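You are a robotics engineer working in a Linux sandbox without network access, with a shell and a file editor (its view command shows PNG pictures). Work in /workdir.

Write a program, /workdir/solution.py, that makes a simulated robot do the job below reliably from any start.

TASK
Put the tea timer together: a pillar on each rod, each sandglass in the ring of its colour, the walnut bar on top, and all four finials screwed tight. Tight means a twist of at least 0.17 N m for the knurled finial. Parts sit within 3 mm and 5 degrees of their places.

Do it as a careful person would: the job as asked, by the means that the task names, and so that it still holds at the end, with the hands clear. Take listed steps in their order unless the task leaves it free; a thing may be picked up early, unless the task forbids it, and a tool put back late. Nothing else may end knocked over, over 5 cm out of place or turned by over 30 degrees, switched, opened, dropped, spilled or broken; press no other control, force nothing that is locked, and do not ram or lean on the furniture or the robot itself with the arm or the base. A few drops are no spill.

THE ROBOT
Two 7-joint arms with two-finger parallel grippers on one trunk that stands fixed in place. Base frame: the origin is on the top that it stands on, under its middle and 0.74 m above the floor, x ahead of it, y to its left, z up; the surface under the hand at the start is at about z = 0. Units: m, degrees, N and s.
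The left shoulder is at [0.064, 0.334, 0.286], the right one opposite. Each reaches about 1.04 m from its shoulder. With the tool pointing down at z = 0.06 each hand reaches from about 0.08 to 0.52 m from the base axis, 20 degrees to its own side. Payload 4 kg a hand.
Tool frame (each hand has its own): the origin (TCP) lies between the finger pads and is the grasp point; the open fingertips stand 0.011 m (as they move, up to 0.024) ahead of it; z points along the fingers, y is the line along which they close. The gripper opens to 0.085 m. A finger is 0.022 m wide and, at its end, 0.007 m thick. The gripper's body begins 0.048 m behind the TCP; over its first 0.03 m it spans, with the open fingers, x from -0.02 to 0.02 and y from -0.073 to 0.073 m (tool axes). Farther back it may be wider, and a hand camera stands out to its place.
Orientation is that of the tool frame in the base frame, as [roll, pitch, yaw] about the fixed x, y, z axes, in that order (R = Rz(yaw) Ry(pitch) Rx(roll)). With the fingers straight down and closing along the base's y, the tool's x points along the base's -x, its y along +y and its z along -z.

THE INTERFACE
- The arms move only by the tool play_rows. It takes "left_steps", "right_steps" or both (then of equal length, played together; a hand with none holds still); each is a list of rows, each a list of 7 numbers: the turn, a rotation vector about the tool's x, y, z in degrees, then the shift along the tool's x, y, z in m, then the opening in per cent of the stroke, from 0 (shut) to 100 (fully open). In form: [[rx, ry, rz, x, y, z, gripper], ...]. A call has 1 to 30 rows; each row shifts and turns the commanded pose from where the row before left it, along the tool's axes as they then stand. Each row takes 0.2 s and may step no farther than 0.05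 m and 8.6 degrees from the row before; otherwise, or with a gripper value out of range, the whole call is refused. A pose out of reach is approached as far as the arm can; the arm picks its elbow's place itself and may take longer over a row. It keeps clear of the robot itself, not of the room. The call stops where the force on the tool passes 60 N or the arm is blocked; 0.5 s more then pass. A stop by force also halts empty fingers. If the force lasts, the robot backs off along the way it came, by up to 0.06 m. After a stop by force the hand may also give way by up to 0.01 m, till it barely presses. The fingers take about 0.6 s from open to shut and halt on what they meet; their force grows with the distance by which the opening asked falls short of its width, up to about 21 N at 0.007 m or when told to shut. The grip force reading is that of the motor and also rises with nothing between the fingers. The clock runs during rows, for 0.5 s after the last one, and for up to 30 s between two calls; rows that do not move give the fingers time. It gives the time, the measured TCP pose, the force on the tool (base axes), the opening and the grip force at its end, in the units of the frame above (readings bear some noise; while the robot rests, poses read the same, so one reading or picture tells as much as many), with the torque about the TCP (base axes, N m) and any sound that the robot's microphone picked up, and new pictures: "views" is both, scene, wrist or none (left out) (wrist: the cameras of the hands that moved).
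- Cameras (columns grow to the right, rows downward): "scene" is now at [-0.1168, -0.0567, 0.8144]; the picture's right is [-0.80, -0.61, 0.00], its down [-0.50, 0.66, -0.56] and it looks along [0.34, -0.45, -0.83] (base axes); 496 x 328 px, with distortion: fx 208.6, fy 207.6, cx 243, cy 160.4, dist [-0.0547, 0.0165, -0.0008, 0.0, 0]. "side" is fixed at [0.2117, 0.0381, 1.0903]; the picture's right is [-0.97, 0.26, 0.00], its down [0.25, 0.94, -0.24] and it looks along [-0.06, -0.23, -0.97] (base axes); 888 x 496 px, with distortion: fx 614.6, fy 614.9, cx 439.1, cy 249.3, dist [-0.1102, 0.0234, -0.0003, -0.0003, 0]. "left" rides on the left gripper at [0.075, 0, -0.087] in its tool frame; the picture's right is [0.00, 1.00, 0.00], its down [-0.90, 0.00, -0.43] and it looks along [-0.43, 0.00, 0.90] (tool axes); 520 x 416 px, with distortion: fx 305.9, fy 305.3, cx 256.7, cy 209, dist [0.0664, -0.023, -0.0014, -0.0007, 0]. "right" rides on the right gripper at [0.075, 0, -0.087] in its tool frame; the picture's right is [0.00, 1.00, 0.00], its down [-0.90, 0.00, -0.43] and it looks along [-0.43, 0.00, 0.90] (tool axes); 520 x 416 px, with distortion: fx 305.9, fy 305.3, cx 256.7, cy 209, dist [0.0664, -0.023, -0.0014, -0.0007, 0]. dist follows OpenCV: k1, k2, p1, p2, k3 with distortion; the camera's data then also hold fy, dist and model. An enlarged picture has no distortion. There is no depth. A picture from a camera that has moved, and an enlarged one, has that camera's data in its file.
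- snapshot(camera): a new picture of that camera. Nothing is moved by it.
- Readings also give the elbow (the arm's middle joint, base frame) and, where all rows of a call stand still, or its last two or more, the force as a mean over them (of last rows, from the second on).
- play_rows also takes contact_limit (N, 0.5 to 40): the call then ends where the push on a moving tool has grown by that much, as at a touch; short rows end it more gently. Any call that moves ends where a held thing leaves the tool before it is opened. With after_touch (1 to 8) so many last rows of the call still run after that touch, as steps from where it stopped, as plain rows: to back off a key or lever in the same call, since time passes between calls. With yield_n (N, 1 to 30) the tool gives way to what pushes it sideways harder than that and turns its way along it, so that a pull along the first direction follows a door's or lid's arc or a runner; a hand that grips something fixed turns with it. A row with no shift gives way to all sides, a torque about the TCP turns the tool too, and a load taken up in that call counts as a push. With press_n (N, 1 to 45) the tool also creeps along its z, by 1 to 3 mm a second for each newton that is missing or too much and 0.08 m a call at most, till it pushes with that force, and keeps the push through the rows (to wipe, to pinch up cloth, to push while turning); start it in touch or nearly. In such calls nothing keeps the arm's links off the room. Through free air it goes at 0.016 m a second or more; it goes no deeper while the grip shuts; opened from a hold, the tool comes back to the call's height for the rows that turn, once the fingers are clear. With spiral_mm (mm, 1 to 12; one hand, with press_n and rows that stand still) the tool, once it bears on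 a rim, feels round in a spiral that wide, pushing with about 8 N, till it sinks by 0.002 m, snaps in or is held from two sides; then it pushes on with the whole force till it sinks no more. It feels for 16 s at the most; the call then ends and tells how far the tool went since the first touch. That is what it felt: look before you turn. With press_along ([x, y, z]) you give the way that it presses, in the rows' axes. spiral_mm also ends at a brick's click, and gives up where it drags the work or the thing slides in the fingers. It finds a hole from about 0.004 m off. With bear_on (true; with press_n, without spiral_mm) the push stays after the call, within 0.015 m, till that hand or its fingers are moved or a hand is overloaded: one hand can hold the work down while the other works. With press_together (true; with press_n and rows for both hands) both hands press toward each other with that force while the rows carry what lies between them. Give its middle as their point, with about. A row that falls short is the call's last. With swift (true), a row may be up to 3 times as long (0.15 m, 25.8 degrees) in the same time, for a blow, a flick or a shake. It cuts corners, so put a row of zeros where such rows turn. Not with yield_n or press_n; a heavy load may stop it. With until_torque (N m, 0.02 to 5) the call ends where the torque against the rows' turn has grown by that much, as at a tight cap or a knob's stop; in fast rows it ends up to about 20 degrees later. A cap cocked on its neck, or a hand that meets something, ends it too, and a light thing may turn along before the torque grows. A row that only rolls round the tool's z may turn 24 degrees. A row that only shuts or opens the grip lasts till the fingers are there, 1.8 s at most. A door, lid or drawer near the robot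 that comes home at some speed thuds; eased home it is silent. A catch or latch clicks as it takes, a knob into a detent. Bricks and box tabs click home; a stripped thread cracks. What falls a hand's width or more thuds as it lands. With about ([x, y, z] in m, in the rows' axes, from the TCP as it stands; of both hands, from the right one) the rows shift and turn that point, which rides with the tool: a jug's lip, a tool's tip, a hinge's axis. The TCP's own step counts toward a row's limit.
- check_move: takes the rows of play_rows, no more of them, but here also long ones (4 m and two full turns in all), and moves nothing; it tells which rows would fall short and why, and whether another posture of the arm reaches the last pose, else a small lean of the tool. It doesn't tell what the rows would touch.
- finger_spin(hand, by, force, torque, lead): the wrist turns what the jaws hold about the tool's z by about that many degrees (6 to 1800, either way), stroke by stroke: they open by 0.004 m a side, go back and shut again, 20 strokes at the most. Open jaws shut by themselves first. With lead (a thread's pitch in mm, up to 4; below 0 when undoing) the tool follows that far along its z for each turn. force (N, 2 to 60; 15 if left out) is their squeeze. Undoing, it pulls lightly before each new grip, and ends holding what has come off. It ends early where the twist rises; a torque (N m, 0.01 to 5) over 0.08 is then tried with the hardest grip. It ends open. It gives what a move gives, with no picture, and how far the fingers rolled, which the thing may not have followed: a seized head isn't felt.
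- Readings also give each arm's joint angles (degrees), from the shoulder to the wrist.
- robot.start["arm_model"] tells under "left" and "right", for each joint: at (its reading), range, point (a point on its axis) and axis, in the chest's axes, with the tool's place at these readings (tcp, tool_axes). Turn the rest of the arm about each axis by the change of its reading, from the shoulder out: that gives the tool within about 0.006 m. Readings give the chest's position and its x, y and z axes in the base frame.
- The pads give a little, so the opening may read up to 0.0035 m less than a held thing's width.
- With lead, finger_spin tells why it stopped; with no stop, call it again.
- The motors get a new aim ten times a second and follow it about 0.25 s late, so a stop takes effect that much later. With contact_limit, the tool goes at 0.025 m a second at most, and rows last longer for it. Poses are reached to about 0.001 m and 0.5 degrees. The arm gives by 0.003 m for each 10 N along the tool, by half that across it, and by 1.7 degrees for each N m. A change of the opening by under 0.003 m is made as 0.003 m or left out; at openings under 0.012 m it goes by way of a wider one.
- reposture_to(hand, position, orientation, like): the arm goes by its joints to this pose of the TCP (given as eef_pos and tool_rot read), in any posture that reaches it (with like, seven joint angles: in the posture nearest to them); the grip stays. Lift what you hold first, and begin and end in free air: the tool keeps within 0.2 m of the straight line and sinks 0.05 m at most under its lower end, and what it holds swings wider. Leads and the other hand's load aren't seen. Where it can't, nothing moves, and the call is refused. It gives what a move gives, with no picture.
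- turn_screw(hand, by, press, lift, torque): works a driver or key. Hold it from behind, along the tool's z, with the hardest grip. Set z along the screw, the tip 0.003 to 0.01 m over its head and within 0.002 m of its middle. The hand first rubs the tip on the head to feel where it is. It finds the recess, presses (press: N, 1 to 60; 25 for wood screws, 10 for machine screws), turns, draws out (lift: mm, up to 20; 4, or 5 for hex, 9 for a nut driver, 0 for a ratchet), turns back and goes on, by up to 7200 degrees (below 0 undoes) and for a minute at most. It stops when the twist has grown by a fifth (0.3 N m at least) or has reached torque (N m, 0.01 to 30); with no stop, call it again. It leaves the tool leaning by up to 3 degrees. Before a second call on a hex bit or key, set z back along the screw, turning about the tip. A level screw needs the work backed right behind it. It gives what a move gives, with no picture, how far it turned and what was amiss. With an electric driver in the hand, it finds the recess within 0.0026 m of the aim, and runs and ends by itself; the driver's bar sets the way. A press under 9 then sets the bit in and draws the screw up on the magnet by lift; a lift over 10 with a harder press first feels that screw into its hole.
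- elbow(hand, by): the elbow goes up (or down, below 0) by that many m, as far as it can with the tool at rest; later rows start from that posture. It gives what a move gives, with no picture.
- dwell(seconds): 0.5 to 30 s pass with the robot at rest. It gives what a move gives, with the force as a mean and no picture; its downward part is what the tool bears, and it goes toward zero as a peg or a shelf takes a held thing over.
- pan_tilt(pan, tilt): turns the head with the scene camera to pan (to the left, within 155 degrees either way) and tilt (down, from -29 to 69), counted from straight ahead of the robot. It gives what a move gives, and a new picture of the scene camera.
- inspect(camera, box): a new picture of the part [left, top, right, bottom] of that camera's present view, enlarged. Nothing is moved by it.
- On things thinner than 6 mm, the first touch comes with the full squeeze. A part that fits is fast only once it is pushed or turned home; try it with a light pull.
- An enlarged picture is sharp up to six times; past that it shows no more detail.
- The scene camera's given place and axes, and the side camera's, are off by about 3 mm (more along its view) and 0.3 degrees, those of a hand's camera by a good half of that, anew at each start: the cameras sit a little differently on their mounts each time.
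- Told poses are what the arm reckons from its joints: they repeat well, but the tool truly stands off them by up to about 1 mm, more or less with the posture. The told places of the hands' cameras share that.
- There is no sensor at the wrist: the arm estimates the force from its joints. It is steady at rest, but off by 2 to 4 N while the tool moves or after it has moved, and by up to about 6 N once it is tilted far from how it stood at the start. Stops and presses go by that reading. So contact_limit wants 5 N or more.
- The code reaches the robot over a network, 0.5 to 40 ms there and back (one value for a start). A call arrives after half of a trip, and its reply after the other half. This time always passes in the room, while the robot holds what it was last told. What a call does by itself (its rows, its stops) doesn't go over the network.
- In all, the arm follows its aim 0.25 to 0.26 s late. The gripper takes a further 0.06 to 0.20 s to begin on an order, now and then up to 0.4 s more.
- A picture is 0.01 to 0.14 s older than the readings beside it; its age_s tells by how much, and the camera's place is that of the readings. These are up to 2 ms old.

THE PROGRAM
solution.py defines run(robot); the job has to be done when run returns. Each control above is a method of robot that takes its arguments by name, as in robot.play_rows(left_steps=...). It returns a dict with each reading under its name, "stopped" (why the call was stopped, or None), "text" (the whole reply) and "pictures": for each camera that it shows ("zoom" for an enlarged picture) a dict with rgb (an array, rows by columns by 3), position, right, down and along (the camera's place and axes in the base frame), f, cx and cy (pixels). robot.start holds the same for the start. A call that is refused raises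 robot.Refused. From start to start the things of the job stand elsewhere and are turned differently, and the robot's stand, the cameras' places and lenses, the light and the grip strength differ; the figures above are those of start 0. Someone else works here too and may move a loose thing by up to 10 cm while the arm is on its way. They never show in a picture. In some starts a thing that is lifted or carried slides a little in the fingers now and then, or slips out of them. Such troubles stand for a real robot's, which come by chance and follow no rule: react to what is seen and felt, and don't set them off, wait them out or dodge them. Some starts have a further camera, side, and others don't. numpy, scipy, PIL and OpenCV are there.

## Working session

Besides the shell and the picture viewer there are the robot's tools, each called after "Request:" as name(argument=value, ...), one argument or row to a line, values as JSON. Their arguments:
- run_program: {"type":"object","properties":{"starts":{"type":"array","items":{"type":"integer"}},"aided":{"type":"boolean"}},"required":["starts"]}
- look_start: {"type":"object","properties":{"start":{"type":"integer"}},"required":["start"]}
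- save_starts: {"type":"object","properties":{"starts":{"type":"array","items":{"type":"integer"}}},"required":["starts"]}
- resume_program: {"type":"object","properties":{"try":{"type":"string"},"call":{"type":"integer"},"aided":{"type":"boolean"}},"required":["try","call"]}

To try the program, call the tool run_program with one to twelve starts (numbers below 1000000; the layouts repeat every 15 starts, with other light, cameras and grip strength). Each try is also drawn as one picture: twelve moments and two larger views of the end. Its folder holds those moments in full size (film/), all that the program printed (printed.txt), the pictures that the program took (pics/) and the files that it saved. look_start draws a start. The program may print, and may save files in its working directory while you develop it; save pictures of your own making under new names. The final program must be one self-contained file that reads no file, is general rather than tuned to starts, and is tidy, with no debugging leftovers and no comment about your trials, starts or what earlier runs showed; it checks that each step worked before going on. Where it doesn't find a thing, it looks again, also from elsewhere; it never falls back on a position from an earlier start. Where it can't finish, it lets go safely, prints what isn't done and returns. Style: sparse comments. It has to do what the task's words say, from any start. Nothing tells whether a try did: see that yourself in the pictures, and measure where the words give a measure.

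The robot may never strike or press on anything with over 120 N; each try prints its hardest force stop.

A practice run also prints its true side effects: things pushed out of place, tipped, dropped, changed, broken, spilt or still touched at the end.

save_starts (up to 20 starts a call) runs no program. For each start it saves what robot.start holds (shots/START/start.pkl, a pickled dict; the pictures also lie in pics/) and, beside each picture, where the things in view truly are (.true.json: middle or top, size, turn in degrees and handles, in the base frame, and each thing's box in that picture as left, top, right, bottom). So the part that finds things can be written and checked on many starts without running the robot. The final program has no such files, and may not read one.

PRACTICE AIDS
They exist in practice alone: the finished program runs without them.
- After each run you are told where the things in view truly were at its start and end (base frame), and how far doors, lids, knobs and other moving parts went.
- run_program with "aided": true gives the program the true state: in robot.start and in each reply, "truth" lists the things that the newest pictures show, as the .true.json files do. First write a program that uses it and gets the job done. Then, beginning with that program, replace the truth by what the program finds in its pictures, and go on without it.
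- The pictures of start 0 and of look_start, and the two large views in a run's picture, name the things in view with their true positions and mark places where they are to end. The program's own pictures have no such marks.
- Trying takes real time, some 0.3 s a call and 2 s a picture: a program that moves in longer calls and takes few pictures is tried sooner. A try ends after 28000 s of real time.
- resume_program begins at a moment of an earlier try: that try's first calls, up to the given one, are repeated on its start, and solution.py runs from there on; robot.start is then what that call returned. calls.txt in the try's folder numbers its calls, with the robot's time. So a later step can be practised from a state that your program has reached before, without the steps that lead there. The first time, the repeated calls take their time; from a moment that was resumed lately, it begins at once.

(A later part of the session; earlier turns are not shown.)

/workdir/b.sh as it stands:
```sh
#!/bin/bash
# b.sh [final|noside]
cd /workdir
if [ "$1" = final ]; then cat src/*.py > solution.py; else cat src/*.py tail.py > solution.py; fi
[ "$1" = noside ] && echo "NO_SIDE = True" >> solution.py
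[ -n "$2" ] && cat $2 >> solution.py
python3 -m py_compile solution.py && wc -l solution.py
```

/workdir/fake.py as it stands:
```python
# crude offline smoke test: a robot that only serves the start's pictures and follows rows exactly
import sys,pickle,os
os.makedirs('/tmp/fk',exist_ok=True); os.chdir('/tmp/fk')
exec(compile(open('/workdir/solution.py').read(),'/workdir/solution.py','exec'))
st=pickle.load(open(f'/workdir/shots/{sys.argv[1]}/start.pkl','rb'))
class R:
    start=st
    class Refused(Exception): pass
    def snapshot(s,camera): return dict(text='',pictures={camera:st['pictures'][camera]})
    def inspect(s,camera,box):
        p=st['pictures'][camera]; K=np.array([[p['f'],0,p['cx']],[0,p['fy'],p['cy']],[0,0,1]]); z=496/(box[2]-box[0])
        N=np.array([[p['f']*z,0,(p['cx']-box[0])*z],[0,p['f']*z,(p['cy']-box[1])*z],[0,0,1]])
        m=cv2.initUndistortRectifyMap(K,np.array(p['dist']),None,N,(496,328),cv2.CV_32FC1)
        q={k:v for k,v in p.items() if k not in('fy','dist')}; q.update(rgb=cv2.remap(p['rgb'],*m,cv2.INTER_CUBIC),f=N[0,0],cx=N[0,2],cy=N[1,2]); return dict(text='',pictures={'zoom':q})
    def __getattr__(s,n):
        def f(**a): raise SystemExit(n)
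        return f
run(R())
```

```bash
cd /workdir && cat src/f_eyes.py
```

```text
# ---------------------------------------------------------------- keeping track of things

WANTED = {("base", ""): 1, ("holder", ""): 1, ("bar", ""): 1, **{("glass", hue): 1 for hue in RINGS},
          ("pillar", ""): 4, ("finial", ""): 4}
PASS_MARK = {"base": 0.6, "holder": 0.52, "bar": 0.58, "glass": 0.4, "finial": 0.45, "pillar": 0.3}
KEEP_MARK = {"bar": 0.35, "glass": 0.24, "finial": 0.28}
HELD_MARK = {"bar": 0.45, "glass": 0.24, "finial": 0.36, "pillar": 0.2}
FALLEN_MARK, CLOSE = 0.4, 0.5
CELL = 0.01
CELLS = grid((-0.5, -0.9), (1.0, 0.9), CELL)


def standing(kind):
    """The usual ways in which a thing rests at the origin."""
    return {"bar": [frame(BAR_REST * UP), frame()], "base": []}.get(kind, [frame()])


def lying(kind):
    return frame((-HEIGHT[kind] / 2, 0, WIDTH[kind] / 2), turn(1, np.pi / 2))


def settled(thing, solids):
    """The thing with the small errors taken out that its resting on something rules out; None if it rests on nothing."""
    axis, tilts = thing.pose[:3, 2], TILTS[thing.kind]
    if axis[2] < 0 and (thing.kind in ("pillar", "bar") or thing.kind == "glass" and axis[2] < -0.5):
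        axis = -axis
    off = np.abs(tilts - np.arccos(min(axis[2], 1)))
    if off.min() < 0.004 / np.abs(marrow(thing.kind)[0]).max():
        axis = (turn(2, np.arctan2(axis[1], axis[0])) @ turn(1, tilts[off.argmin()]))[:, 2]
    across = unit(np.cross(axis, thing.pose[:3, 0]))
    pose = frame(thing.middle - HEIGHT[thing.kind] / 2 * axis, np.stack([np.cross(across, axis), across, axis], 1))
    skin = apply(pose, edges_of(thing.kind, thing.colour, False)[1][:, 0])
    gaps = np.min([skin[:, 2]] + [solid_distance(solid, skin) for solid in solids], 0)
    drop = gaps[skin[:, 2] < skin[:, 2].min() + 0.0015].min()
    return replace(thing, pose=shifted(pose, -drop * (abs(drop) < 0.004) * UP)) if gaps.min() < 0.004 else None


def refit(view, thing, solids, reach):
    """A resting thing fitted anew, free to move as it could on what it rests on."""
    is_long = thing.kind in ("base", "holder", "bar") or not thing.upright
    tilt = 0.02 * (thing.kind == "pillar" and thing.support is not None)
    return fit(view, thing, solids, (reach, reach, 0, tilt, tilt, 10 * reach * is_long), reach)


def convincing(thing, share):
    mark = PASS_MARK[thing.kind] + 0.1 * (not thing.upright) - 0.17 * (thing.colour == "walnut")
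    return thing.seen > share and thing.score > mark


def disc(radius):
    return np.linalg.norm(grid([-radius] * 2, [radius + CELL / 2] * 2, CELL), axis=-1) < radius + 0.003


class Ground:
    """What a run of views shows of the table: where it is bare, and what else stands on it."""

    def __init__(self, space):
        self.space, self.votes = space, np.zeros(CELLS.shape[:2])
        self.reset()

    def reset(self):
        self.views = []
        self.seen, self.bare, self.studied = np.zeros((3,) + CELLS.shape[:2], bool)

    def read(self, view):
        seen = view.sees(CELLS, self.space.solids())
        return seen, seen & (sample(view.tinted("table"), view.project(CELLS)) > 0.5)

    def vote(self, view):
        seen, bare = self.read(view)
        self.votes += 2 * bare - seen

    def add(self, view):
        seen, bare = self.read(view)
        self.views.append(view)
        self.seen |= seen
        self.bare |= bare
        self.studied |= ndimage.binary_erosion(seen & (np.linalg.norm(CELLS - view.eye, axis=-1) < CLOSE), disc(0.02))

    def outline(self):
        """The corners, as cell numbers, of the hull around the large bare stretches that the work stands by."""
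        labels = ndimage.label(ndimage.binary_opening(self.votes > 0, disc(0.02)))[0]
        fixtures = [thing.at for thing in self.space.things if thing.kind not in WIDTH]
        if fixtures:
            beside = np.any([np.linalg.norm(CELLS - at, axis=-1) < 0.13 for at in fixtures + [0]], 0)
            labels *= np.isin(labels, labels[beside])
        sizes = np.bincount(labels.ravel(), labels.ravel() > 0)
        cells = np.argwhere(sizes[labels] > max(0.08 * sizes.max(), 1))
        return cv2.convexHull(np.int32(cells if len(cells) else [(0, 0)]))[:, 0]

    def table(self):
        return cv2.fillConvexPoly(np.zeros(self.votes.shape, np.uint8), self.outline()[:, ::-1].copy(), 1) > 0

    def depth(self, thing):
        """How far the thing is within the table's outline."""
        return cv2.pointPolygonTest(self.outline(), ((thing.middle - CELLS[0, 0])[:2] / CELL).tolist(), True) * CELL

    def edges(self):
        """The table's long edges with other things seen beyond them: the way out, and how far it is."""
        outline, edges = self.outline(), []
        corners = cv2.approxPolyDP(outline, 2, True)[:, 0]
        for a, b in zip(corners, np.roll(corners, -1, axis=0)):
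            out = unit((b - a)[::-1] * [1, -1])
            beyond = ndimage.map_coordinates(self.votes, (np.linspace(a, b, 20) + 4 * out).T, order=0)
            if np.linalg.norm(b - a) * CELL > 0.25 and (beyond < 0).mean() > 0.4:
                edges.append((*out, (outline @ out).max() * CELL + CELLS[0, 0, :2] @ out))
        return np.reshape(edges, (-1, 3))

    def room(self):
        """Each cell's distance from the known things and the robot's feet."""
        return np.min([solid_distance(solid, CELLS + 0.015 * UP) for solid in self.space.solids() + self.space.feet], 0)

    def clutter(self):
        """Points in whatever stands on the table besides the known things."""
        taken = self.seen & ~self.bare & ndimage.binary_erosion(self.table(), disc(0.02)) & (self.room() > 0.025)
        feet = CELLS[ndimage.binary_opening(taken, np.ones((2, 2)))]
        points = feet[:, None] + np.arange(0.01, 0.24, 0.015)[:, None] * UP
        clear = np.any([view.sees(points) & (sample(view.tinted("table"), view.project(points)) > 0.5)
                        for view in self.views], 0)
        return points[np.cumsum(clear, 1) == 0]

    def clearings(self, thing, near, count):
        """Poses for the thing on bare spots, the nearest first; one that is not upright may also be laid down."""
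        radius = 0.12 if thing.kind == "bar" else 0.04 if thing.upright else 0.06
        free = ndimage.binary_erosion(self.bare & self.table(), disc(radius)) & (self.room() > radius + 0.015)
        spots = CELLS[::4, ::4][free[::4, ::4]]
        spots = spots[np.argsort(np.linalg.norm(spots - near, axis=1))[:2 * count:2]]
        poses = [shifted(rest.pose, BAR_REST * UP) for rest in self.space.things if (rest.kind, thing.kind) == ("rest", "bar")]
        for i, spot in enumerate(spots):
            poses.append(frame(spot, turn(2, heading(thing.pose))))
            if not thing.upright and thing.kind != "bar":
                poses.append(frame(spot, turn(2, 2.4 * i)) @ lying(thing.kind))
        return poses

    def riddle(self, near):
        """The spot most likely to hold a missing thing; it then counts as studied."""
        open_cells = ndimage.binary_dilation(self.table(), disc(0.06), mask=~self.seen)
        open_cells &= ~self.studied & (self.room() > 0.005)
        promise = ndimage.gaussian_filter(open_cells * np.where(self.bare, 0.05, 1.0 + self.seen), 2.2) * open_cells
        promise = np.minimum(promise, 0.8) * np.exp(-np.linalg.norm(CELLS - near, axis=-1) / 0.2)
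        spot = CELLS[np.unravel_index(promise.argmax(), promise.shape)]
        self.studied |= np.linalg.norm(CELLS - spot, axis=-1) < 0.04
        return spot


class Eyes:
    """Takes pictures, and keeps the list of things true to them."""

    def __init__(self, drive):
        self.drive, self.space = drive, drive.space
        pictures = drive.reading["pictures"]
        self.gains = {camera: [balance(picture["rgb"])] for camera, picture in pictures.items()}
        self.corrections = {camera: np.eye(4) for camera in pictures}
        self.mounts = {arm: inverse(drive.tool(arm)) @ camera_pose(pictures[arm.name]) for arm in self.space.arms}
        self.ground, self.leads, self.unsure = Ground(self.space), [], set()

    def view(self, camera, picture):
        drive, balls, solids = self.drive, [MAST[:-1] if camera == "scene" else MAST], list(TRUNK_SOLIDS)
        for arm in self.space.arms:
            if arm.name == camera:
                balls += [arm.column, drive.balls(arm)[:10]]
                solids += hand_solids(drive.tool(arm), drive.gap(arm))
            else:
                balls += [arm.column, drive.balls(arm)]
        return View(picture, np.concatenate(balls), solids, np.median(self.gains[camera], 0), self.corrections[camera])

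    def snapshot(self, camera):
        picture = self.drive.call("snapshot", camera=camera)["pictures"][camera]
        self.gains[camera].append(balance(picture["rgb"]))
        return self.view(camera, picture)

    def panorama(self, zoom=2.8):
        """The head camera's view, pieced together from enlarged parts."""
        whole = self.drive.call("snapshot", camera="scene")["pictures"]["scene"]
        size = np.array(whole["rgb"].shape[1::-1])
        focal, centre = zoom * whole["f"], zoom * np.array([whole["cx"], whole["cy"]])
        rgb = np.zeros((*np.int32(zoom * size[::-1]), 3), np.uint8)
        for share in np.ndindex(3, 3):
            corner = np.array(share) / 2 * (size - size / zoom)
            part = self.drive.call("inspect", camera="scene", box=np.int32([*corner, *corner + size / zoom]).tolist())
            part = part["pictures"]["zoom"]
            scale = focal / part["f"]
            onto = np.c_[scale * np.eye(2), centre - scale * np.array([part["cx"], part["cy"]])]
            cv2.warpAffine(part["rgb"], onto, rgb.shape[1::-1], rgb, borderMode=cv2.BORDER_TRANSPARENT)
        return self.view("scene", {**part, "rgb": rgb, "f": focal, "cx": centre[0], "cy": centre[1]})

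    def look_at(self, point, eyes=()):
        """A view of the point by a free hand's camera, from a place away from the given ones."""
        drive = self.drive
        options = [(stop.cost + np.linalg.norm(drive.miss(arm, stop.poses[0])), arm, stop.poses)
                   for arm in self.space.arms if arm not in drive.held
                   for stop in self.space.lookouts(arm, point, self.mounts[arm])
                   if all(np.linalg.norm((stop.poses[0] @ self.mounts[arm])[:3, 3] - eye) > 0.15 for eye in eyes)]
        for _, arm, poses in sorted(options, key=lambda option: option[0])[:4]:
            with suppress(Blocked):
                drive.travel(arm, poses)
                return self.snapshot(arm.name)
        return None

    def known(self, kind, colour=""):
        return [thing for thing in self.space.things if thing.kind == kind and colour in ("", thing.colour)]

    def missing(self):
        return [key for key, count in WANTED.items() if len(self.known(*key)) < count]

    def move(self, thing, pose):
        for rider in self.space.things:
            if rider.support is thing:
                rider.pose = pose @ inverse(thing.pose) @ rider.pose
        thing.pose = pose

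    def finds(self, view, kind, colour, near, within, besides=None):
        """Things of a kind that the view shows besides the known ones; doubtful ones are noted as leads."""
        others = [thing for thing in self.space.things if besides is None or besides not in (thing, thing.support)]
        solids = [solid for thing in others for solid in solids_of(thing)]
        rivals = [thing for thing in others if thing.kind not in ("holder", "rest")]
        for seeds in self.seeds(view, kind, colour, near, within, solids):
            fits = [refit(view, seed, solids, 0.008 if kind in ("base", "holder", "bar") else 0.005) for seed in seeds]
            for thing in sorted(fits, key=lambda thing: -thing.score):
                is_new = all(np.hypot(*(thing.middle - other.middle)[:2]) > 0.018 for other in rivals)
                if is_new and convincing(thing, 0.5) and (thing.support or self.stands_free(view, thing, solids)):
                    rivals.append(thing)
                    if self.is_plain(view, thing):
                        yield thing
                    elif self.ground.depth(thing) > 0.015:
                        self.leads.append((thing.score, thing.middle))

    def is_plain(self, view, thing):
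        """Whether one view is enough to be sure of a find; one far from the base, or that may have fallen, takes several."""
        if thing.kind in WIDTH and self.drive.mishap is not None:
            return thing.support and np.linalg.norm(thing.middle - view.eye) < CLOSE
        is_at_hand = thing.kind == "base" or any(np.linalg.norm(thing.at - base.at) < CLOSE for base in self.known("base"))
        return is_at_hand and thing.upright and (thing.support or thing.kind != "pillar")

    def seeds(self, view, kind, colour, near, within, solids):
        """Lists of rough poses worth fitting."""
        if kind == "base":
            yield spot_base(view, near, within, solids)
        for holder in self.known("holder") if kind == "pillar" else []:
            pillars = [Thing(kind, holder.pose @ frame((x, 0, SOCKET_FLOOR)), support=holder) for x in SOCKETS]
            yield [pillar for pillar in pillars if np.abs(pillar.at - near).max() < within]
        yield [seed for pose in standing(kind) for seed in spot(view, Thing(kind, pose, colour), near, within, solids, 6)]
        if kind in ("pillar", "glass", "finial"):
            yield spot(view, Thing(kind, lying(kind), colour), near, within, solids, 6)

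    def stands_free(self, view, thing, solids):
        """Whether the thing is on the table and clear of the solids, with mostly bare table around it."""
        if thing.kind in WIDTH and Space.thing_gap(balls_of(thing), solids) < -0.004:
            return False
        reach = np.linalg.norm(solids_of(thing)[0][1][:2]) + 0.02 + 0.04 * (not thing.upright)
        points = thing.middle * [1, 1, 0] + reach * spokes(36)[0]
        points = points[view.sees(points, solids + solids_of(thing))]
        is_bare = sample(view.tinted("table"), view.project(points)) > 0.5
        return self.ground.depth(thing) > -0.02 and is_bare.sum() > 0.55 * len(points)

    def track(self, view, thing):
        """Brings a thing's place up to date; tells whether the view shows it."""
        is_close = np.linalg.norm(thing.middle - view.eye) < CLOSE
        near, far = [refit(view, thing, self.space.solids([thing]), reach) for reach in (0.003, 0.009)]
        found = far if far.score > near.score + 0.03 else near
        if not convincing(found, 0.06 if thing.kind == "base" else 0.25):
            is_faint = near.seen > 0.25 and near.score > KEEP_MARK.get(thing.kind, 1)
            found = next(self.finds(view, thing.kind, thing.colour, thing.at, 0.13, thing), near if is_faint else None)
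        if found and (is_close or np.linalg.norm(found.middle - thing.middle) > 0.02):
            self.move(thing, found.pose)
            thing.support = found.support
        return found is not None

    def shows(self, view, thing):
        """Whether the view shows the thing where it is thought to be."""
        found = fit(view, thing, self.space.solids([thing]), (0.001, 0.001, 0.002, 0.02, 0.02, 0), 0.003)
        return convincing(found, 0.25) and not strayed(found.pose, shifted(thing.pose, -0.002 * UP), 0.0045)

    def review(self, view):
        """Tracks the loose things that the view shows from close by, or that are not yet sure."""
        held = [thing for thing, _ in self.drive.held.values()]
        for thing in list(self.space.things):
            is_loose = thing.kind != "rest" and thing not in held and getattr(thing.support, "kind", "") != "base"
            if is_loose and (thing in self.unsure or np.linalg.norm(thing.middle - view.eye) < CLOSE):
                if rated(view, thing, self.space.solids([thing])).seen > 0.6 and self.track(view, thing):
                    self.unsure.discard(thing)

    def take_in(self, view):
        """Tracks the known things, adds missing ones and maps the ground."""
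        self.review(view)
        self.ground.vote(view)
        for (kind, colour), count in WANTED.items():
            lacking = count - len(self.known(kind, colour))
            for thing in islice(self.finds(view, kind, colour, CELLS.mean((0, 1)), 0.8), lacking):
                self.space.things.append(thing)
                if kind == "bar" and thing.at[2] > BAR_REST / 2 and not self.known("rest"):
                    self.space.things.append(Thing("rest", shifted(thing.pose, -thing.at[2] * UP)))
        self.ground.add(view)
        self.update_space()

    def update_space(self):
        around = [(*thing.middle, 0.13 if thing.upright else min(self.ground.depth(thing), 0.2)) for thing in self.space.things]
        self.space.fence(np.reshape(around, (-1, 4)), self.ground.edges())
        self.space.clutter = KDTree(self.ground.clutter())

    def search(self):
        """Looks with every camera, then from elsewhere for as long as something is missing."""
        self.ground.reset()
        self.unsure, mishap, visited = set(self.space.things), self.drive.mishap, []
        if "side" in self.gains:
            self.take_in(self.snapshot("side"))
        self.take_in(self.panorama())
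        for arm in self.space.arms:
            self.take_in(self.snapshot(arm.name))
        for pan in (-60, 0, 60):
            if not self.known("base"):
                self.drive.call("pan_tilt", pan=pan, tilt=60)
                self.take_in(self.panorama())
        near = np.mean([thing.at for thing in self.space.things] or [CELLS.mean((0, 1))], 0)
        if mishap is not None:
            near = mishap
            self.leads += [(0.42, near)] + [(0.33, thing.at) for thing in self.space.things if thing.kind not in WIDTH]
        for attempt in range(14):
            if not self.missing():
                break
            leads = [(score - 0.7 * np.linalg.norm(spot - near), spot) for score, spot in self.leads
                     if all(np.linalg.norm(spot - other) > 0.06 for other in visited)]
            leads = [lead for lead in leads if lead[0] > 0.15 - 0.05 * attempt]
            spot = max(leads, key=lambda lead: lead[0])[1] if leads else self.ground.riddle(near)
            visited += [spot] * bool(leads)
            self.rummage(spot, 4 if leads or attempt > 7 else 1)
        self.leads, self.drive.mishap = [], mishap if self.missing() else None

    def rummage(self, spot, looks):
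        """Looks at a spot from several sides for missing things, however they lie."""
        views = []
        while self.missing() and len(views) < looks:
            view = self.look_at(spot, [view.eye for view in views])
            if view:
                views.append(view)
                self.take_in(view)
            if len(views) > 2 if view else len(views) == 2:
                for kind, colour in self.missing():
                    self.piece_together(views, Thing(kind, frame(), colour), spot)
            if not view:
                return

    def piece_together(self, views, wanted, spot):
        """Adds the wanted part if the views agree on it, and it rests on something and is not a known one."""
        solids = self.space.solids()
        twins = [solid for thing in self.known(wanted.kind) for solid in solids_of(thing)]
        found = unearth(views, wanted, spot, solids) if wanted.kind in WIDTH else []
        for thing in sorted(found, key=lambda thing: -thing.score):
            thing = thing.score > FALLEN_MARK + 0.1 * (thing.kind == "bar") and thing.seen > 0.3 and settled(thing, solids)
            if thing and self.ground.depth(thing) > 0.02 - 0.1 * (thing.score - 0.2) and Space.thing_gap(balls_of(thing), twins) > -0.004:
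                self.space.things.append(thing)
                self.update_space()
                return

    def calibrate(self, arm, base):
        """Finds how a hand's camera truly sits, from views of the base with the wrist rolled three ways."""
        points = np.concatenate([grid((-0.06, -0.06), (0.07, 0.07), 0.03).reshape(-1, 3) + z * UP for z in (0.21, 0.25)])
        poses = self.space.rolls(arm, base.at + points, np.radians(np.linspace(-100, 100, 9)))
        costs = self.space.pose_cost(arm, poses, STROKE, self.space.solids()) + 12 * np.linalg.norm(points - 0.2 * UP, axis=1)
        if not np.isfinite(costs.min()):
            return
        poses, views = poses[costs.argmin()], []
        self.drive.travel(arm, poses)
        for leg in (poses[:1], poses[1:5], poses[5:]):
            self.drive.follow(arm, leg)
            views.append(self.snapshot(arm.name))
            self.take_in(views[-1])

        def placed(view, step):
            return replace(base, pose=view.pose @ inverse(nudge(step[6:])) @ inverse(view.pose) @ base.pose @ nudge(step))

        spread = [0.005, 0.005, 0, 0, 0, 0.02] + [0.002] * 3 + [0.004] * 3
        step = adjust(views, placed, self.space.solids([base]), spread, 0.007)
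        self.corrections[arm.name] = self.corrections[arm.name] @ nudge(step[6:])
        self.move(base, base.pose @ nudge(step))

    def gauge(self, arm, view):
        """Measures how the held thing has tilted or slid in the fingers; tells whether the view shows it there."""
        (thing, grasp), tool = self.drive.held[arm], self.drive.tool(arm)
        solids, swing = self.space.solids([thing]), 0.005 * (thing.kind == "bar")
        pads = frame(apply(tool, 0.01 * UP), turn(2, np.arctan2(tool[1, 1], tool[0, 1]) - np.pi / 2))
        if abs(grasp[2, 2]) > 0.93:
            found, doubt = fit(view, thing, solids, (0, 0.0003, 0, 0.004, 0.01, swing), 0.003, pads), 0.05
        else:
            # The depth of a thing held aslant hardly shows, so it is moved only across the line of sight.
            across = frame(pads[:3, 3], view.pose[:3, :3])
            found, doubt = fit(view, thing, solids, (0.0005, 0.001, 0, 0, 0.01, 0.01), 0.003, across), 0.2
        seeds = [replace(thing, pose=pads @ frame(-drop * UP, turn(1, tilt)) @ inverse(pads) @ thing.pose)
                 for tilt in (0, -0.12, 0.12) for drop in (0, 0.007)]
        for sideways in (0, 0.003):
            slid = max((fit(view, seed, solids, (sideways, 0.0003, 0.005, 0.004, 0.1, swing), 0.006, pads) for seed in seeds),
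                       key=lambda slid: slid.score)
            if slid.score > found.score + doubt + 20 * sideways and strayed(slid.pose, found.pose, 0.0014):
                found = slid
        is_held = found.seen > 0.2 and found.score > HELD_MARK[thing.kind]
        if is_held:
            self.drive.held[arm], thing.pose = (thing, inverse(tool) @ found.pose), found.pose
        return is_held
```

```bash
cd /workdir && ./b.sh dev && export OMP_NUM_THREADS=1 OPENBLAS_NUM_THREADS=1 && (timeout 280 python3 fake.py 0 2>&1 | tail -n 8 | cut -c1-220 & timeout 280 python3 fake.py 9 2>&1 | tail -n 8 | cut -c1-220; wait); cat tail.py; cat x3.py
```

```text
2259 solution.py
calls 13 cpu 8 

reposture_to
calls 13 cpu 15 

reposture_to


# ================================================================ DEV TAIL
import pickle, time, traceback, functools
np.set_printoptions(precision=4, suppress=True, linewidth=200)
LOG = open('log.txt', 'w'); SHOTS = []; DEV = dict(n=0, depth=0, tag='', truth=None, job=None, events=[])
def log(*a): print('  ' * DEV['depth'] + ' '.join(str(x) for x in a), file=LOG, flush=True)
def event(*a): DEV['events'].append(f"{DEV['n']}:" + ' '.join(str(x) for x in a)); log('EVENT', *a)
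def brief(x):
    if isinstance(x, Thing): return f"<{x.name} {x.at.round(4)} tilt {np.degrees(np.arccos(np.clip(x.pose[2,2],-1,1))):.1f} yaw {np.degrees(heading(x.pose)):.1f} sc {x.score:.2f}/{x.seen:.2f}>"
    if isinstance(x, Arm): return x.name
    if isinstance(x, Transfer): return f"plan({x.arm.name},cost {x.cost:.1f},lean {np.degrees(np.arccos(-x.pick.poses[-1][2,2].clip(-1,1))):.0f})"
    if isinstance(x, Stop): return f"stop({x.poses[-1][:3,3].round(3)},cost {x.cost:.1f})"
    if isinstance(x, Slot): return f"slot({x.kind},{x.seat[0]})"
    if isinstance(x, View): return f"view{getattr(x,'no','')}"
    if isinstance(x, np.ndarray): return str(x[..., :3, 3].reshape(-1, 3)[-1].round(4)) if x.shape[-2:] == (4, 4) else str(x.round(4)) if x.size < 8 else '[..]'
    if isinstance(x, (list, tuple)): return '(' + ', '.join(map(brief, x[:6])) + ')'
    if isinstance(x, float): return f'{x:.4f}'
    return '' if callable(x) else str(x)
def traced(owner, name, opening=True, show=lambda r: True):
    f = owner[name] if isinstance(owner, dict) else getattr(owner, name)
    def g(*a, **k):
        args = ', '.join(brief(x) for x in a[0 if isinstance(owner, dict) else 1:]); t0 = time.process_time()
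        if opening: log(f'> {name}({args})')
        DEV['depth'] += 1; old = DEV['tag']; DEV['tag'] = name
        try: r = f(*a, **k)
        except Trouble as e:
            DEV['depth'] -= 1; log(f'< {name} raised {e!r}')
            if not getattr(e, 'told', 0): e.told = 1; event(type(e).__name__, str(e)[:110])
            raise
        finally: DEV['tag'] = old
        DEV['depth'] -= 1; dt = time.process_time() - t0
        if (r is not None or not opening) and show(r): log(f"< {name}{'' if opening else '('+args+')'} = {brief(r)}" + (f' [{dt:.1f}s]' if dt > 1 else ''))
        return r
    if isinstance(owner, dict): owner[name] = g
    else: setattr(owner, name, g)
_call = Driver.call
def call(s, control, **a):
    try: r = _call(s, control, **a)
    except Blocked as e: log('REFUSED', control, a if control != 'play_rows' else '', e); raise
    DEV['n'] += 1
    h = 'left' if ('left_steps' in a or a.get('hand') == 'left') else 'right'
    ex = [l for l in r['text'].split('\n') if not l.startswith(('time_s', 'left_', 'right_', 'chest', 'head', 'left joints', 'right joints'))]
    if 'left_eef_pos' in r:
        log(DEV['n'], control, h[0], r['time_s'], r[h + '_eef_pos'], r[h + '_tool_rot'], 'F', r[h + '_ft_force'], 'T', r[h + '_torque'][2], 'gap', r[h + '_finger_gap'], 'gf', r[h + '_gripper_force'], {k: round(float(v), 2) for k, v in a.items() if k in ('contact_limit', 'by', 'torque', 'spiral_mm')} or '', ex or '', r[h + '_joint angles'] if control in ('reposture_to', 'finger_spin') else '')
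        if 'spiral_mm' in a: event('spiral')
    elif control == 'check_move' and 'short' in r['text']: log(DEV['n'], control, ex)
    if r.get('truth') is not None: DEV['truth'] = r['truth']
    return r
Driver.call = call
_view = Eyes.view
def view(s, camera, picture):
    v = _view(s, camera, picture); v.no = len(SHOTS); d = s.drive
    ok, jpg = cv2.imencode('.jpg', np.ascontiguousarray(picture['rgb'][..., ::-1]), [cv2.IMWRITE_JPEG_QUALITY, 94, cv2.IMWRITE_JPEG_SAMPLING_FACTOR, cv2.IMWRITE_JPEG_SAMPLING_FACTOR_444])
    SHOTS.append(dict(n=DEV['n'], tag=DEV['tag'], camera=camera, png=jpg, pic={k: x for k, x in picture.items() if k != 'rgb'}, balls=v.balls, solids=v.solids, gain=np.median(s.gains[camera], 0), correction=s.corrections[camera].copy(), truth=DEV['truth'],
        things=[(t.kind, t.pose.copy(), t.colour) for t in s.space.things], held={a.name: (t.kind, t.colour, g) for a, (t, g) in d.held.items()}, tools={a.name: d.tool(a) for a in s.space.arms}))
    log(f"view{v.no} call {DEV['n']} {camera}"); return v
Eyes.view = view
_track = Eyes.track
def track(s, v, t):
    before = t.pose; f = refit(v, t, s.space.solids([t]), 0.004); r = _track(s, v, t); d = t.at - before[:3, 3]
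    log(f"track {t.name} {r} sc {f.score:.2f}/{f.seen:.2f} at {t.at.round(4)} d {(d*1e3).round(1)} tilt {np.degrees(np.arccos(t.pose[2,2].clip(-1,1))):.1f}" + (f" yaw {np.degrees(heading(t.pose)):.2f}" if t.kind in ('base', 'bar', 'holder') else ''))
    if np.linalg.norm(d) > 0.015: event('moved', t.name, before[:3, 3].round(3), d.round(3))
    return r
Eyes.track = track
_gauge = Eyes.gauge
def gauge(s, arm, v):
    t, g0 = s.drive.held[arm]; r = _gauge(s, arm, v); g = s.drive.held[arm][1]; f = rated(v, t, s.space.solids([t]))
    d = (g - g0)[:3, 3] * 1e3; rot = np.degrees(Rotation.from_matrix(g[:3, :3] @ g0[:3, :3].T).as_rotvec())
    log(f"gauge {t.name} {r} sc {f.score:.2f}/{f.seen:.2f} foot {(g[:3,3]*1e3).round(1)} d {d.round(1)} rot {rot.round(1)}")
    if np.linalg.norm(d) > 2.5 or np.abs(rot).max() > 3 or not r: event('gauge', t.name, r, d.round(1), rot.round(0))
    return r
Eyes.gauge = gauge
_cal = Eyes.calibrate
def calibrate(s, arm, base):
    _cal(s, arm, base); c = s.corrections[arm.name]; log('correction', arm.name, (c[:3, 3] * 1e3).round(2), np.degrees(Rotation.from_matrix(c[:3, :3]).as_rotvec()).round(2), brief(base))
Eyes.calibrate = calibrate
_take_in = Eyes.take_in
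def take_in(s, v):
    old = list(s.space.things); t0 = time.process_time(); _take_in(s, v)
    for t in s.space.things:
        if t not in old: log('NEW', brief(t))
    log('missing', s.missing(), 'clutter', s.space.clutter.n, f'[{time.process_time()-t0:.1f}s]')
Eyes.take_in = take_in
_lower = Job.lower
def lower(s, arm, seat):
    r = _lower(s, arm, seat); log('lowered', r, (s.drive.miss(arm, seat) * -1e3).round(1))
    if r > SEATED: event('jam', s.drive.held[arm][0].name, round(-s.drive.miss(arm, seat)[2] * 1e3, 1))
    return r
Job.lower = lower
def true_yaw(d, arm):
    if DEV['truth'] is None: return ''
    T = _call(d, 'snapshot', camera=arm.name).get('truth') or []; DEV['n'] += 1; p = d.tool(arm)[:3, 3]
    return [(t['yaw'], t['centre'][2]) for t in T if 'finial' in t['name'] and np.hypot(*(p - t['centre'])[:2]) < 0.02] + [t['yaw'] for t in T if 'timer base' in t['name']]
_twist, _wind = Driver.twist, Driver.wind
def twist(s, arm, pose, angle, torque):
    a = true_yaw(s, arm); r = _twist(s, arm, pose, angle, torque); log('TWIST', arm.name, torque, r, round(s.reading['fingers rolled']), a, true_yaw(s, arm)); DEV['tw'] = DEV.get('tw', '') + (f'{torque} ' if r else '.'); return r
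def wind(s, arm, pose, angle, dip=0.0):
    _wind(s, arm, pose, angle, dip)
    if dip: log('PRESSED', true_yaw(s, arm))
Driver.twist, Driver.wind = twist, wind
for n in ('choose', 'take', 'put', 'insert', 'confirm', 'screw', 'doubt', 'sight_base', 'recover', 'let_go', 'approach', 'shove', 'set_aside'): traced(Job, n)
for n in ('search', 'look_at', 'calibrate', 'rummage'): traced(Eyes, n)
_unearth, _piece = unearth, Eyes.piece_together
def unearth(*a):
    DEV['un'] = _unearth(*a); return DEV['un']
def piece_together(s, views, thing, near):
    t0 = time.process_time(); n = len(s.space.things); DEV['un'] = []; _piece(s, views, thing, near)
    r = s.space.things[-1] if len(s.space.things) > n else max(DEV['un'], key=lambda t: t.score, default=None)
    log('UNEARTH', thing.name, [v.no for v in views], near.round(3), 'YES' if len(s.space.things) > n else 'no', r and f"sc {r.score:.2f} tilt {np.degrees(np.arccos(r.pose[2,2].clip(-1,1))):.0f}", true_near(r.middle if r else near, thing.kind))
Eyes.piece_together = piece_together
def true_near(p, kind):
    T = [t for t in DEV['truth'] or [] if {'glass': 'sandglass', 'bar': 'top bar', 'pillar': 'brass pillar'}.get(kind, kind) in t['name']]
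    t = min(T, key=lambda t: np.linalg.norm(p - t['centre']), default=None)
    return t and f"true {t['centre']} tilt {t['tilt']} yaw {t['yaw']} err {((p - t['centre']) * 1e3).round(0)}"

for n in ('park',): traced(Driver, n)
traced(Driver, 'way_to', False, lambda r: r is None or len(r) > 2)
_recover, _choose = Job.recover, Job.choose
def recover(s, t):
    DEV['rec'] = DEV.get('rec', 0) + 1
    if DEV['rec'] > MAX_REC or s.drive.reading['time_s'] > 3600: raise KeyError('DEV GUARD ' + str(t))
    _recover(s, t)
def choose(s, loose, slots):
    DEV['ch'] = DEV.get('ch', 0) + 1
    if DEV['ch'] > MAX_CH: raise KeyError('DEV GUARD too many choices')
    return _choose(s, loose, slots)
Job.recover, Job.choose, MAX_REC, MAX_CH = recover, choose, 8, 36
_run = run
def run(robot):
    if NO_SIDE: robot.start['pictures'].pop('side', None)
    try: _run(robot)
    except Exception: log(traceback.format_exc()); print(traceback.format_exc()[-700:])
    finally:
        pickle.dump(SHOTS, open('shots.pkl', 'wb')); print('calls', DEV['n'], 'cpu', round(time.process_time()), DEV.get('tw', '')); print('; '.join(DEV['events'])[:700])
NO_SIDE = False

# ---- DEV: deliberate drops, to practise finding and picking up fallen parts
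CHANCE, MAX_REC, MAX_CH, MAX_T = dict(pillar=.5, glass=.5, bar=.6, finial=.45), 60, 200, 3300
_bring, _advance, _screw, _follow, _recover2 = Job.bring, Job.advance, Job.screw, Driver.follow, Job.recover
DEV.update(drops=[], given_up=[], fails=0)
def rng_of(d):
    if 'rng' not in DEV: DEV['rng'] = np.random.default_rng(int(d.robot.start['pictures']['scene']['rgb'].sum()))
    return DEV['rng']
def drop(d, arm, way, note):
    t = d.held[arm][0]; d.opening[arm] = 100 * (WIDTH[t.kind] + 0.008) / STROKE; g = d.held.pop(arm)
    _follow(d, arm, [shifted(d.aim[arm], way)]); d.held[arm] = g; d.grip(arm, 0); log('EVENT INJECT', t.name, note, d.tool(arm)[:3, 3].round(2))
    DEV['drops'].append(t.kind[0]); DEV['fails'] = 0; d.check_hold(arm)
def follow(d, arm, poses, *a, **k):
    if DEV['tag'] == 'take' and arm in d.held:
        rng = rng_of(d); DEV['due'] = rng.uniform() < CHANCE[d.held[arm][0].kind] * (0.5 if DEV.get('again') else 1); DEV['again'] = True
        if DEV['due'] and rng.uniform() < 0.3:
            DEV['due'] = False; _follow(d, arm, poses[:-1]); drop(d, arm, (poses[-1] - poses[-2])[:3, 3], 'lift')
    return _follow(d, arm, poses, *a, **k)
def bring(s, arm, slot, spot):
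    d, t = s.drive, s.drive.held[arm][0]
    if slot and DEV.get('due'):
        DEV['due'] = False; u = np.clip(rng_of(d).uniform(0, 1.05), 0, 1)
        stop = s.space.place(arm, t, d.held[arm][1], s.goal(slot)); d.make_room(arm, stop.poses)
        path = d.way_to(arm, arm.solve(stop.poses[0])[0])
        if path:
            Q = sweep(path); k = int(u * (len(Q) - 1))
            if k: d.go(arm, [Q[0]] + [q for q in path[1:-1] if np.abs(Q[:k] - q).sum(1).min() < 1e-9] + [Q[k]])
            way = (arm.forward(Q[min(k + 6, len(Q) - 1)])[2] - arm.forward(Q[k])[2])[:3, 3] * [1, 1, 0]
            drop(d, arm, unit(way) * min(np.linalg.norm(way), .06), round(u, 2))
    r = _bring(s, arm, slot, spot)
    if slot: DEV['again'] = False
    return r
def screw(s, slot): slot.done = True
_loose = Job.loose
def loose(s, kind): return [t for t in _loose(s, kind) if t not in DEV['given_up']]
def recover(s, t):
    DEV['fails'] += 1
    if DEV['fails'] > 7 or DEV['fails'] > 2 and str(t).startswith('no '):
        pending = [x for x in s.slots if not x.done]; L = s.loose(pending[0].kind); bad = [x for x in L if not x.upright] or L[:len(L) == sum(x.kind == pending[0].kind for x in pending)]
        log('EVENT GIVEUP', t); DEV['drops'].append(f"!{DEV['n']}"); DEV['fails'] = 0; s.let_go()
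        if pending[0].kind == 'bar': raise KeyError('bar given up')
        key = (bad[0].kind, bad[0].colour) if bad else [k for k in s.eyes.missing() if k[0] == pending[0].kind][0]
        if bad: DEV['given_up'].append(bad[0])
        else: WANTED[key] -= 1
        s.slots.remove([x for x in pending if (x.kind, x.colour) == key][-1]); s.drive.mishap = None
        return
    _recover2(s, t)
def assemble(s):
    s.eyes.search(); s.base = s.eyes.known("base")[0]
    for arm in s.space.arms: s.eyes.calibrate(arm, s.base)
    trouble = None
    try:
        while s.drive.reading['time_s'] < MAX_T:
            try:
                if trouble: s.recover(trouble); trouble = None
                if not s.advance(): return
            except Trouble as e: trouble = e
    finally: print('DROPS', ' '.join(DEV['drops'])); DEV['events'][:] = []
Job.bring, Job.screw, Job.loose, Job.recover, Job.assemble, Driver.follow = bring, screw, loose, recover, assemble, follow
```

```bash
cd /workdir && ./b.sh noside
```

```text
2260 solution.py
```

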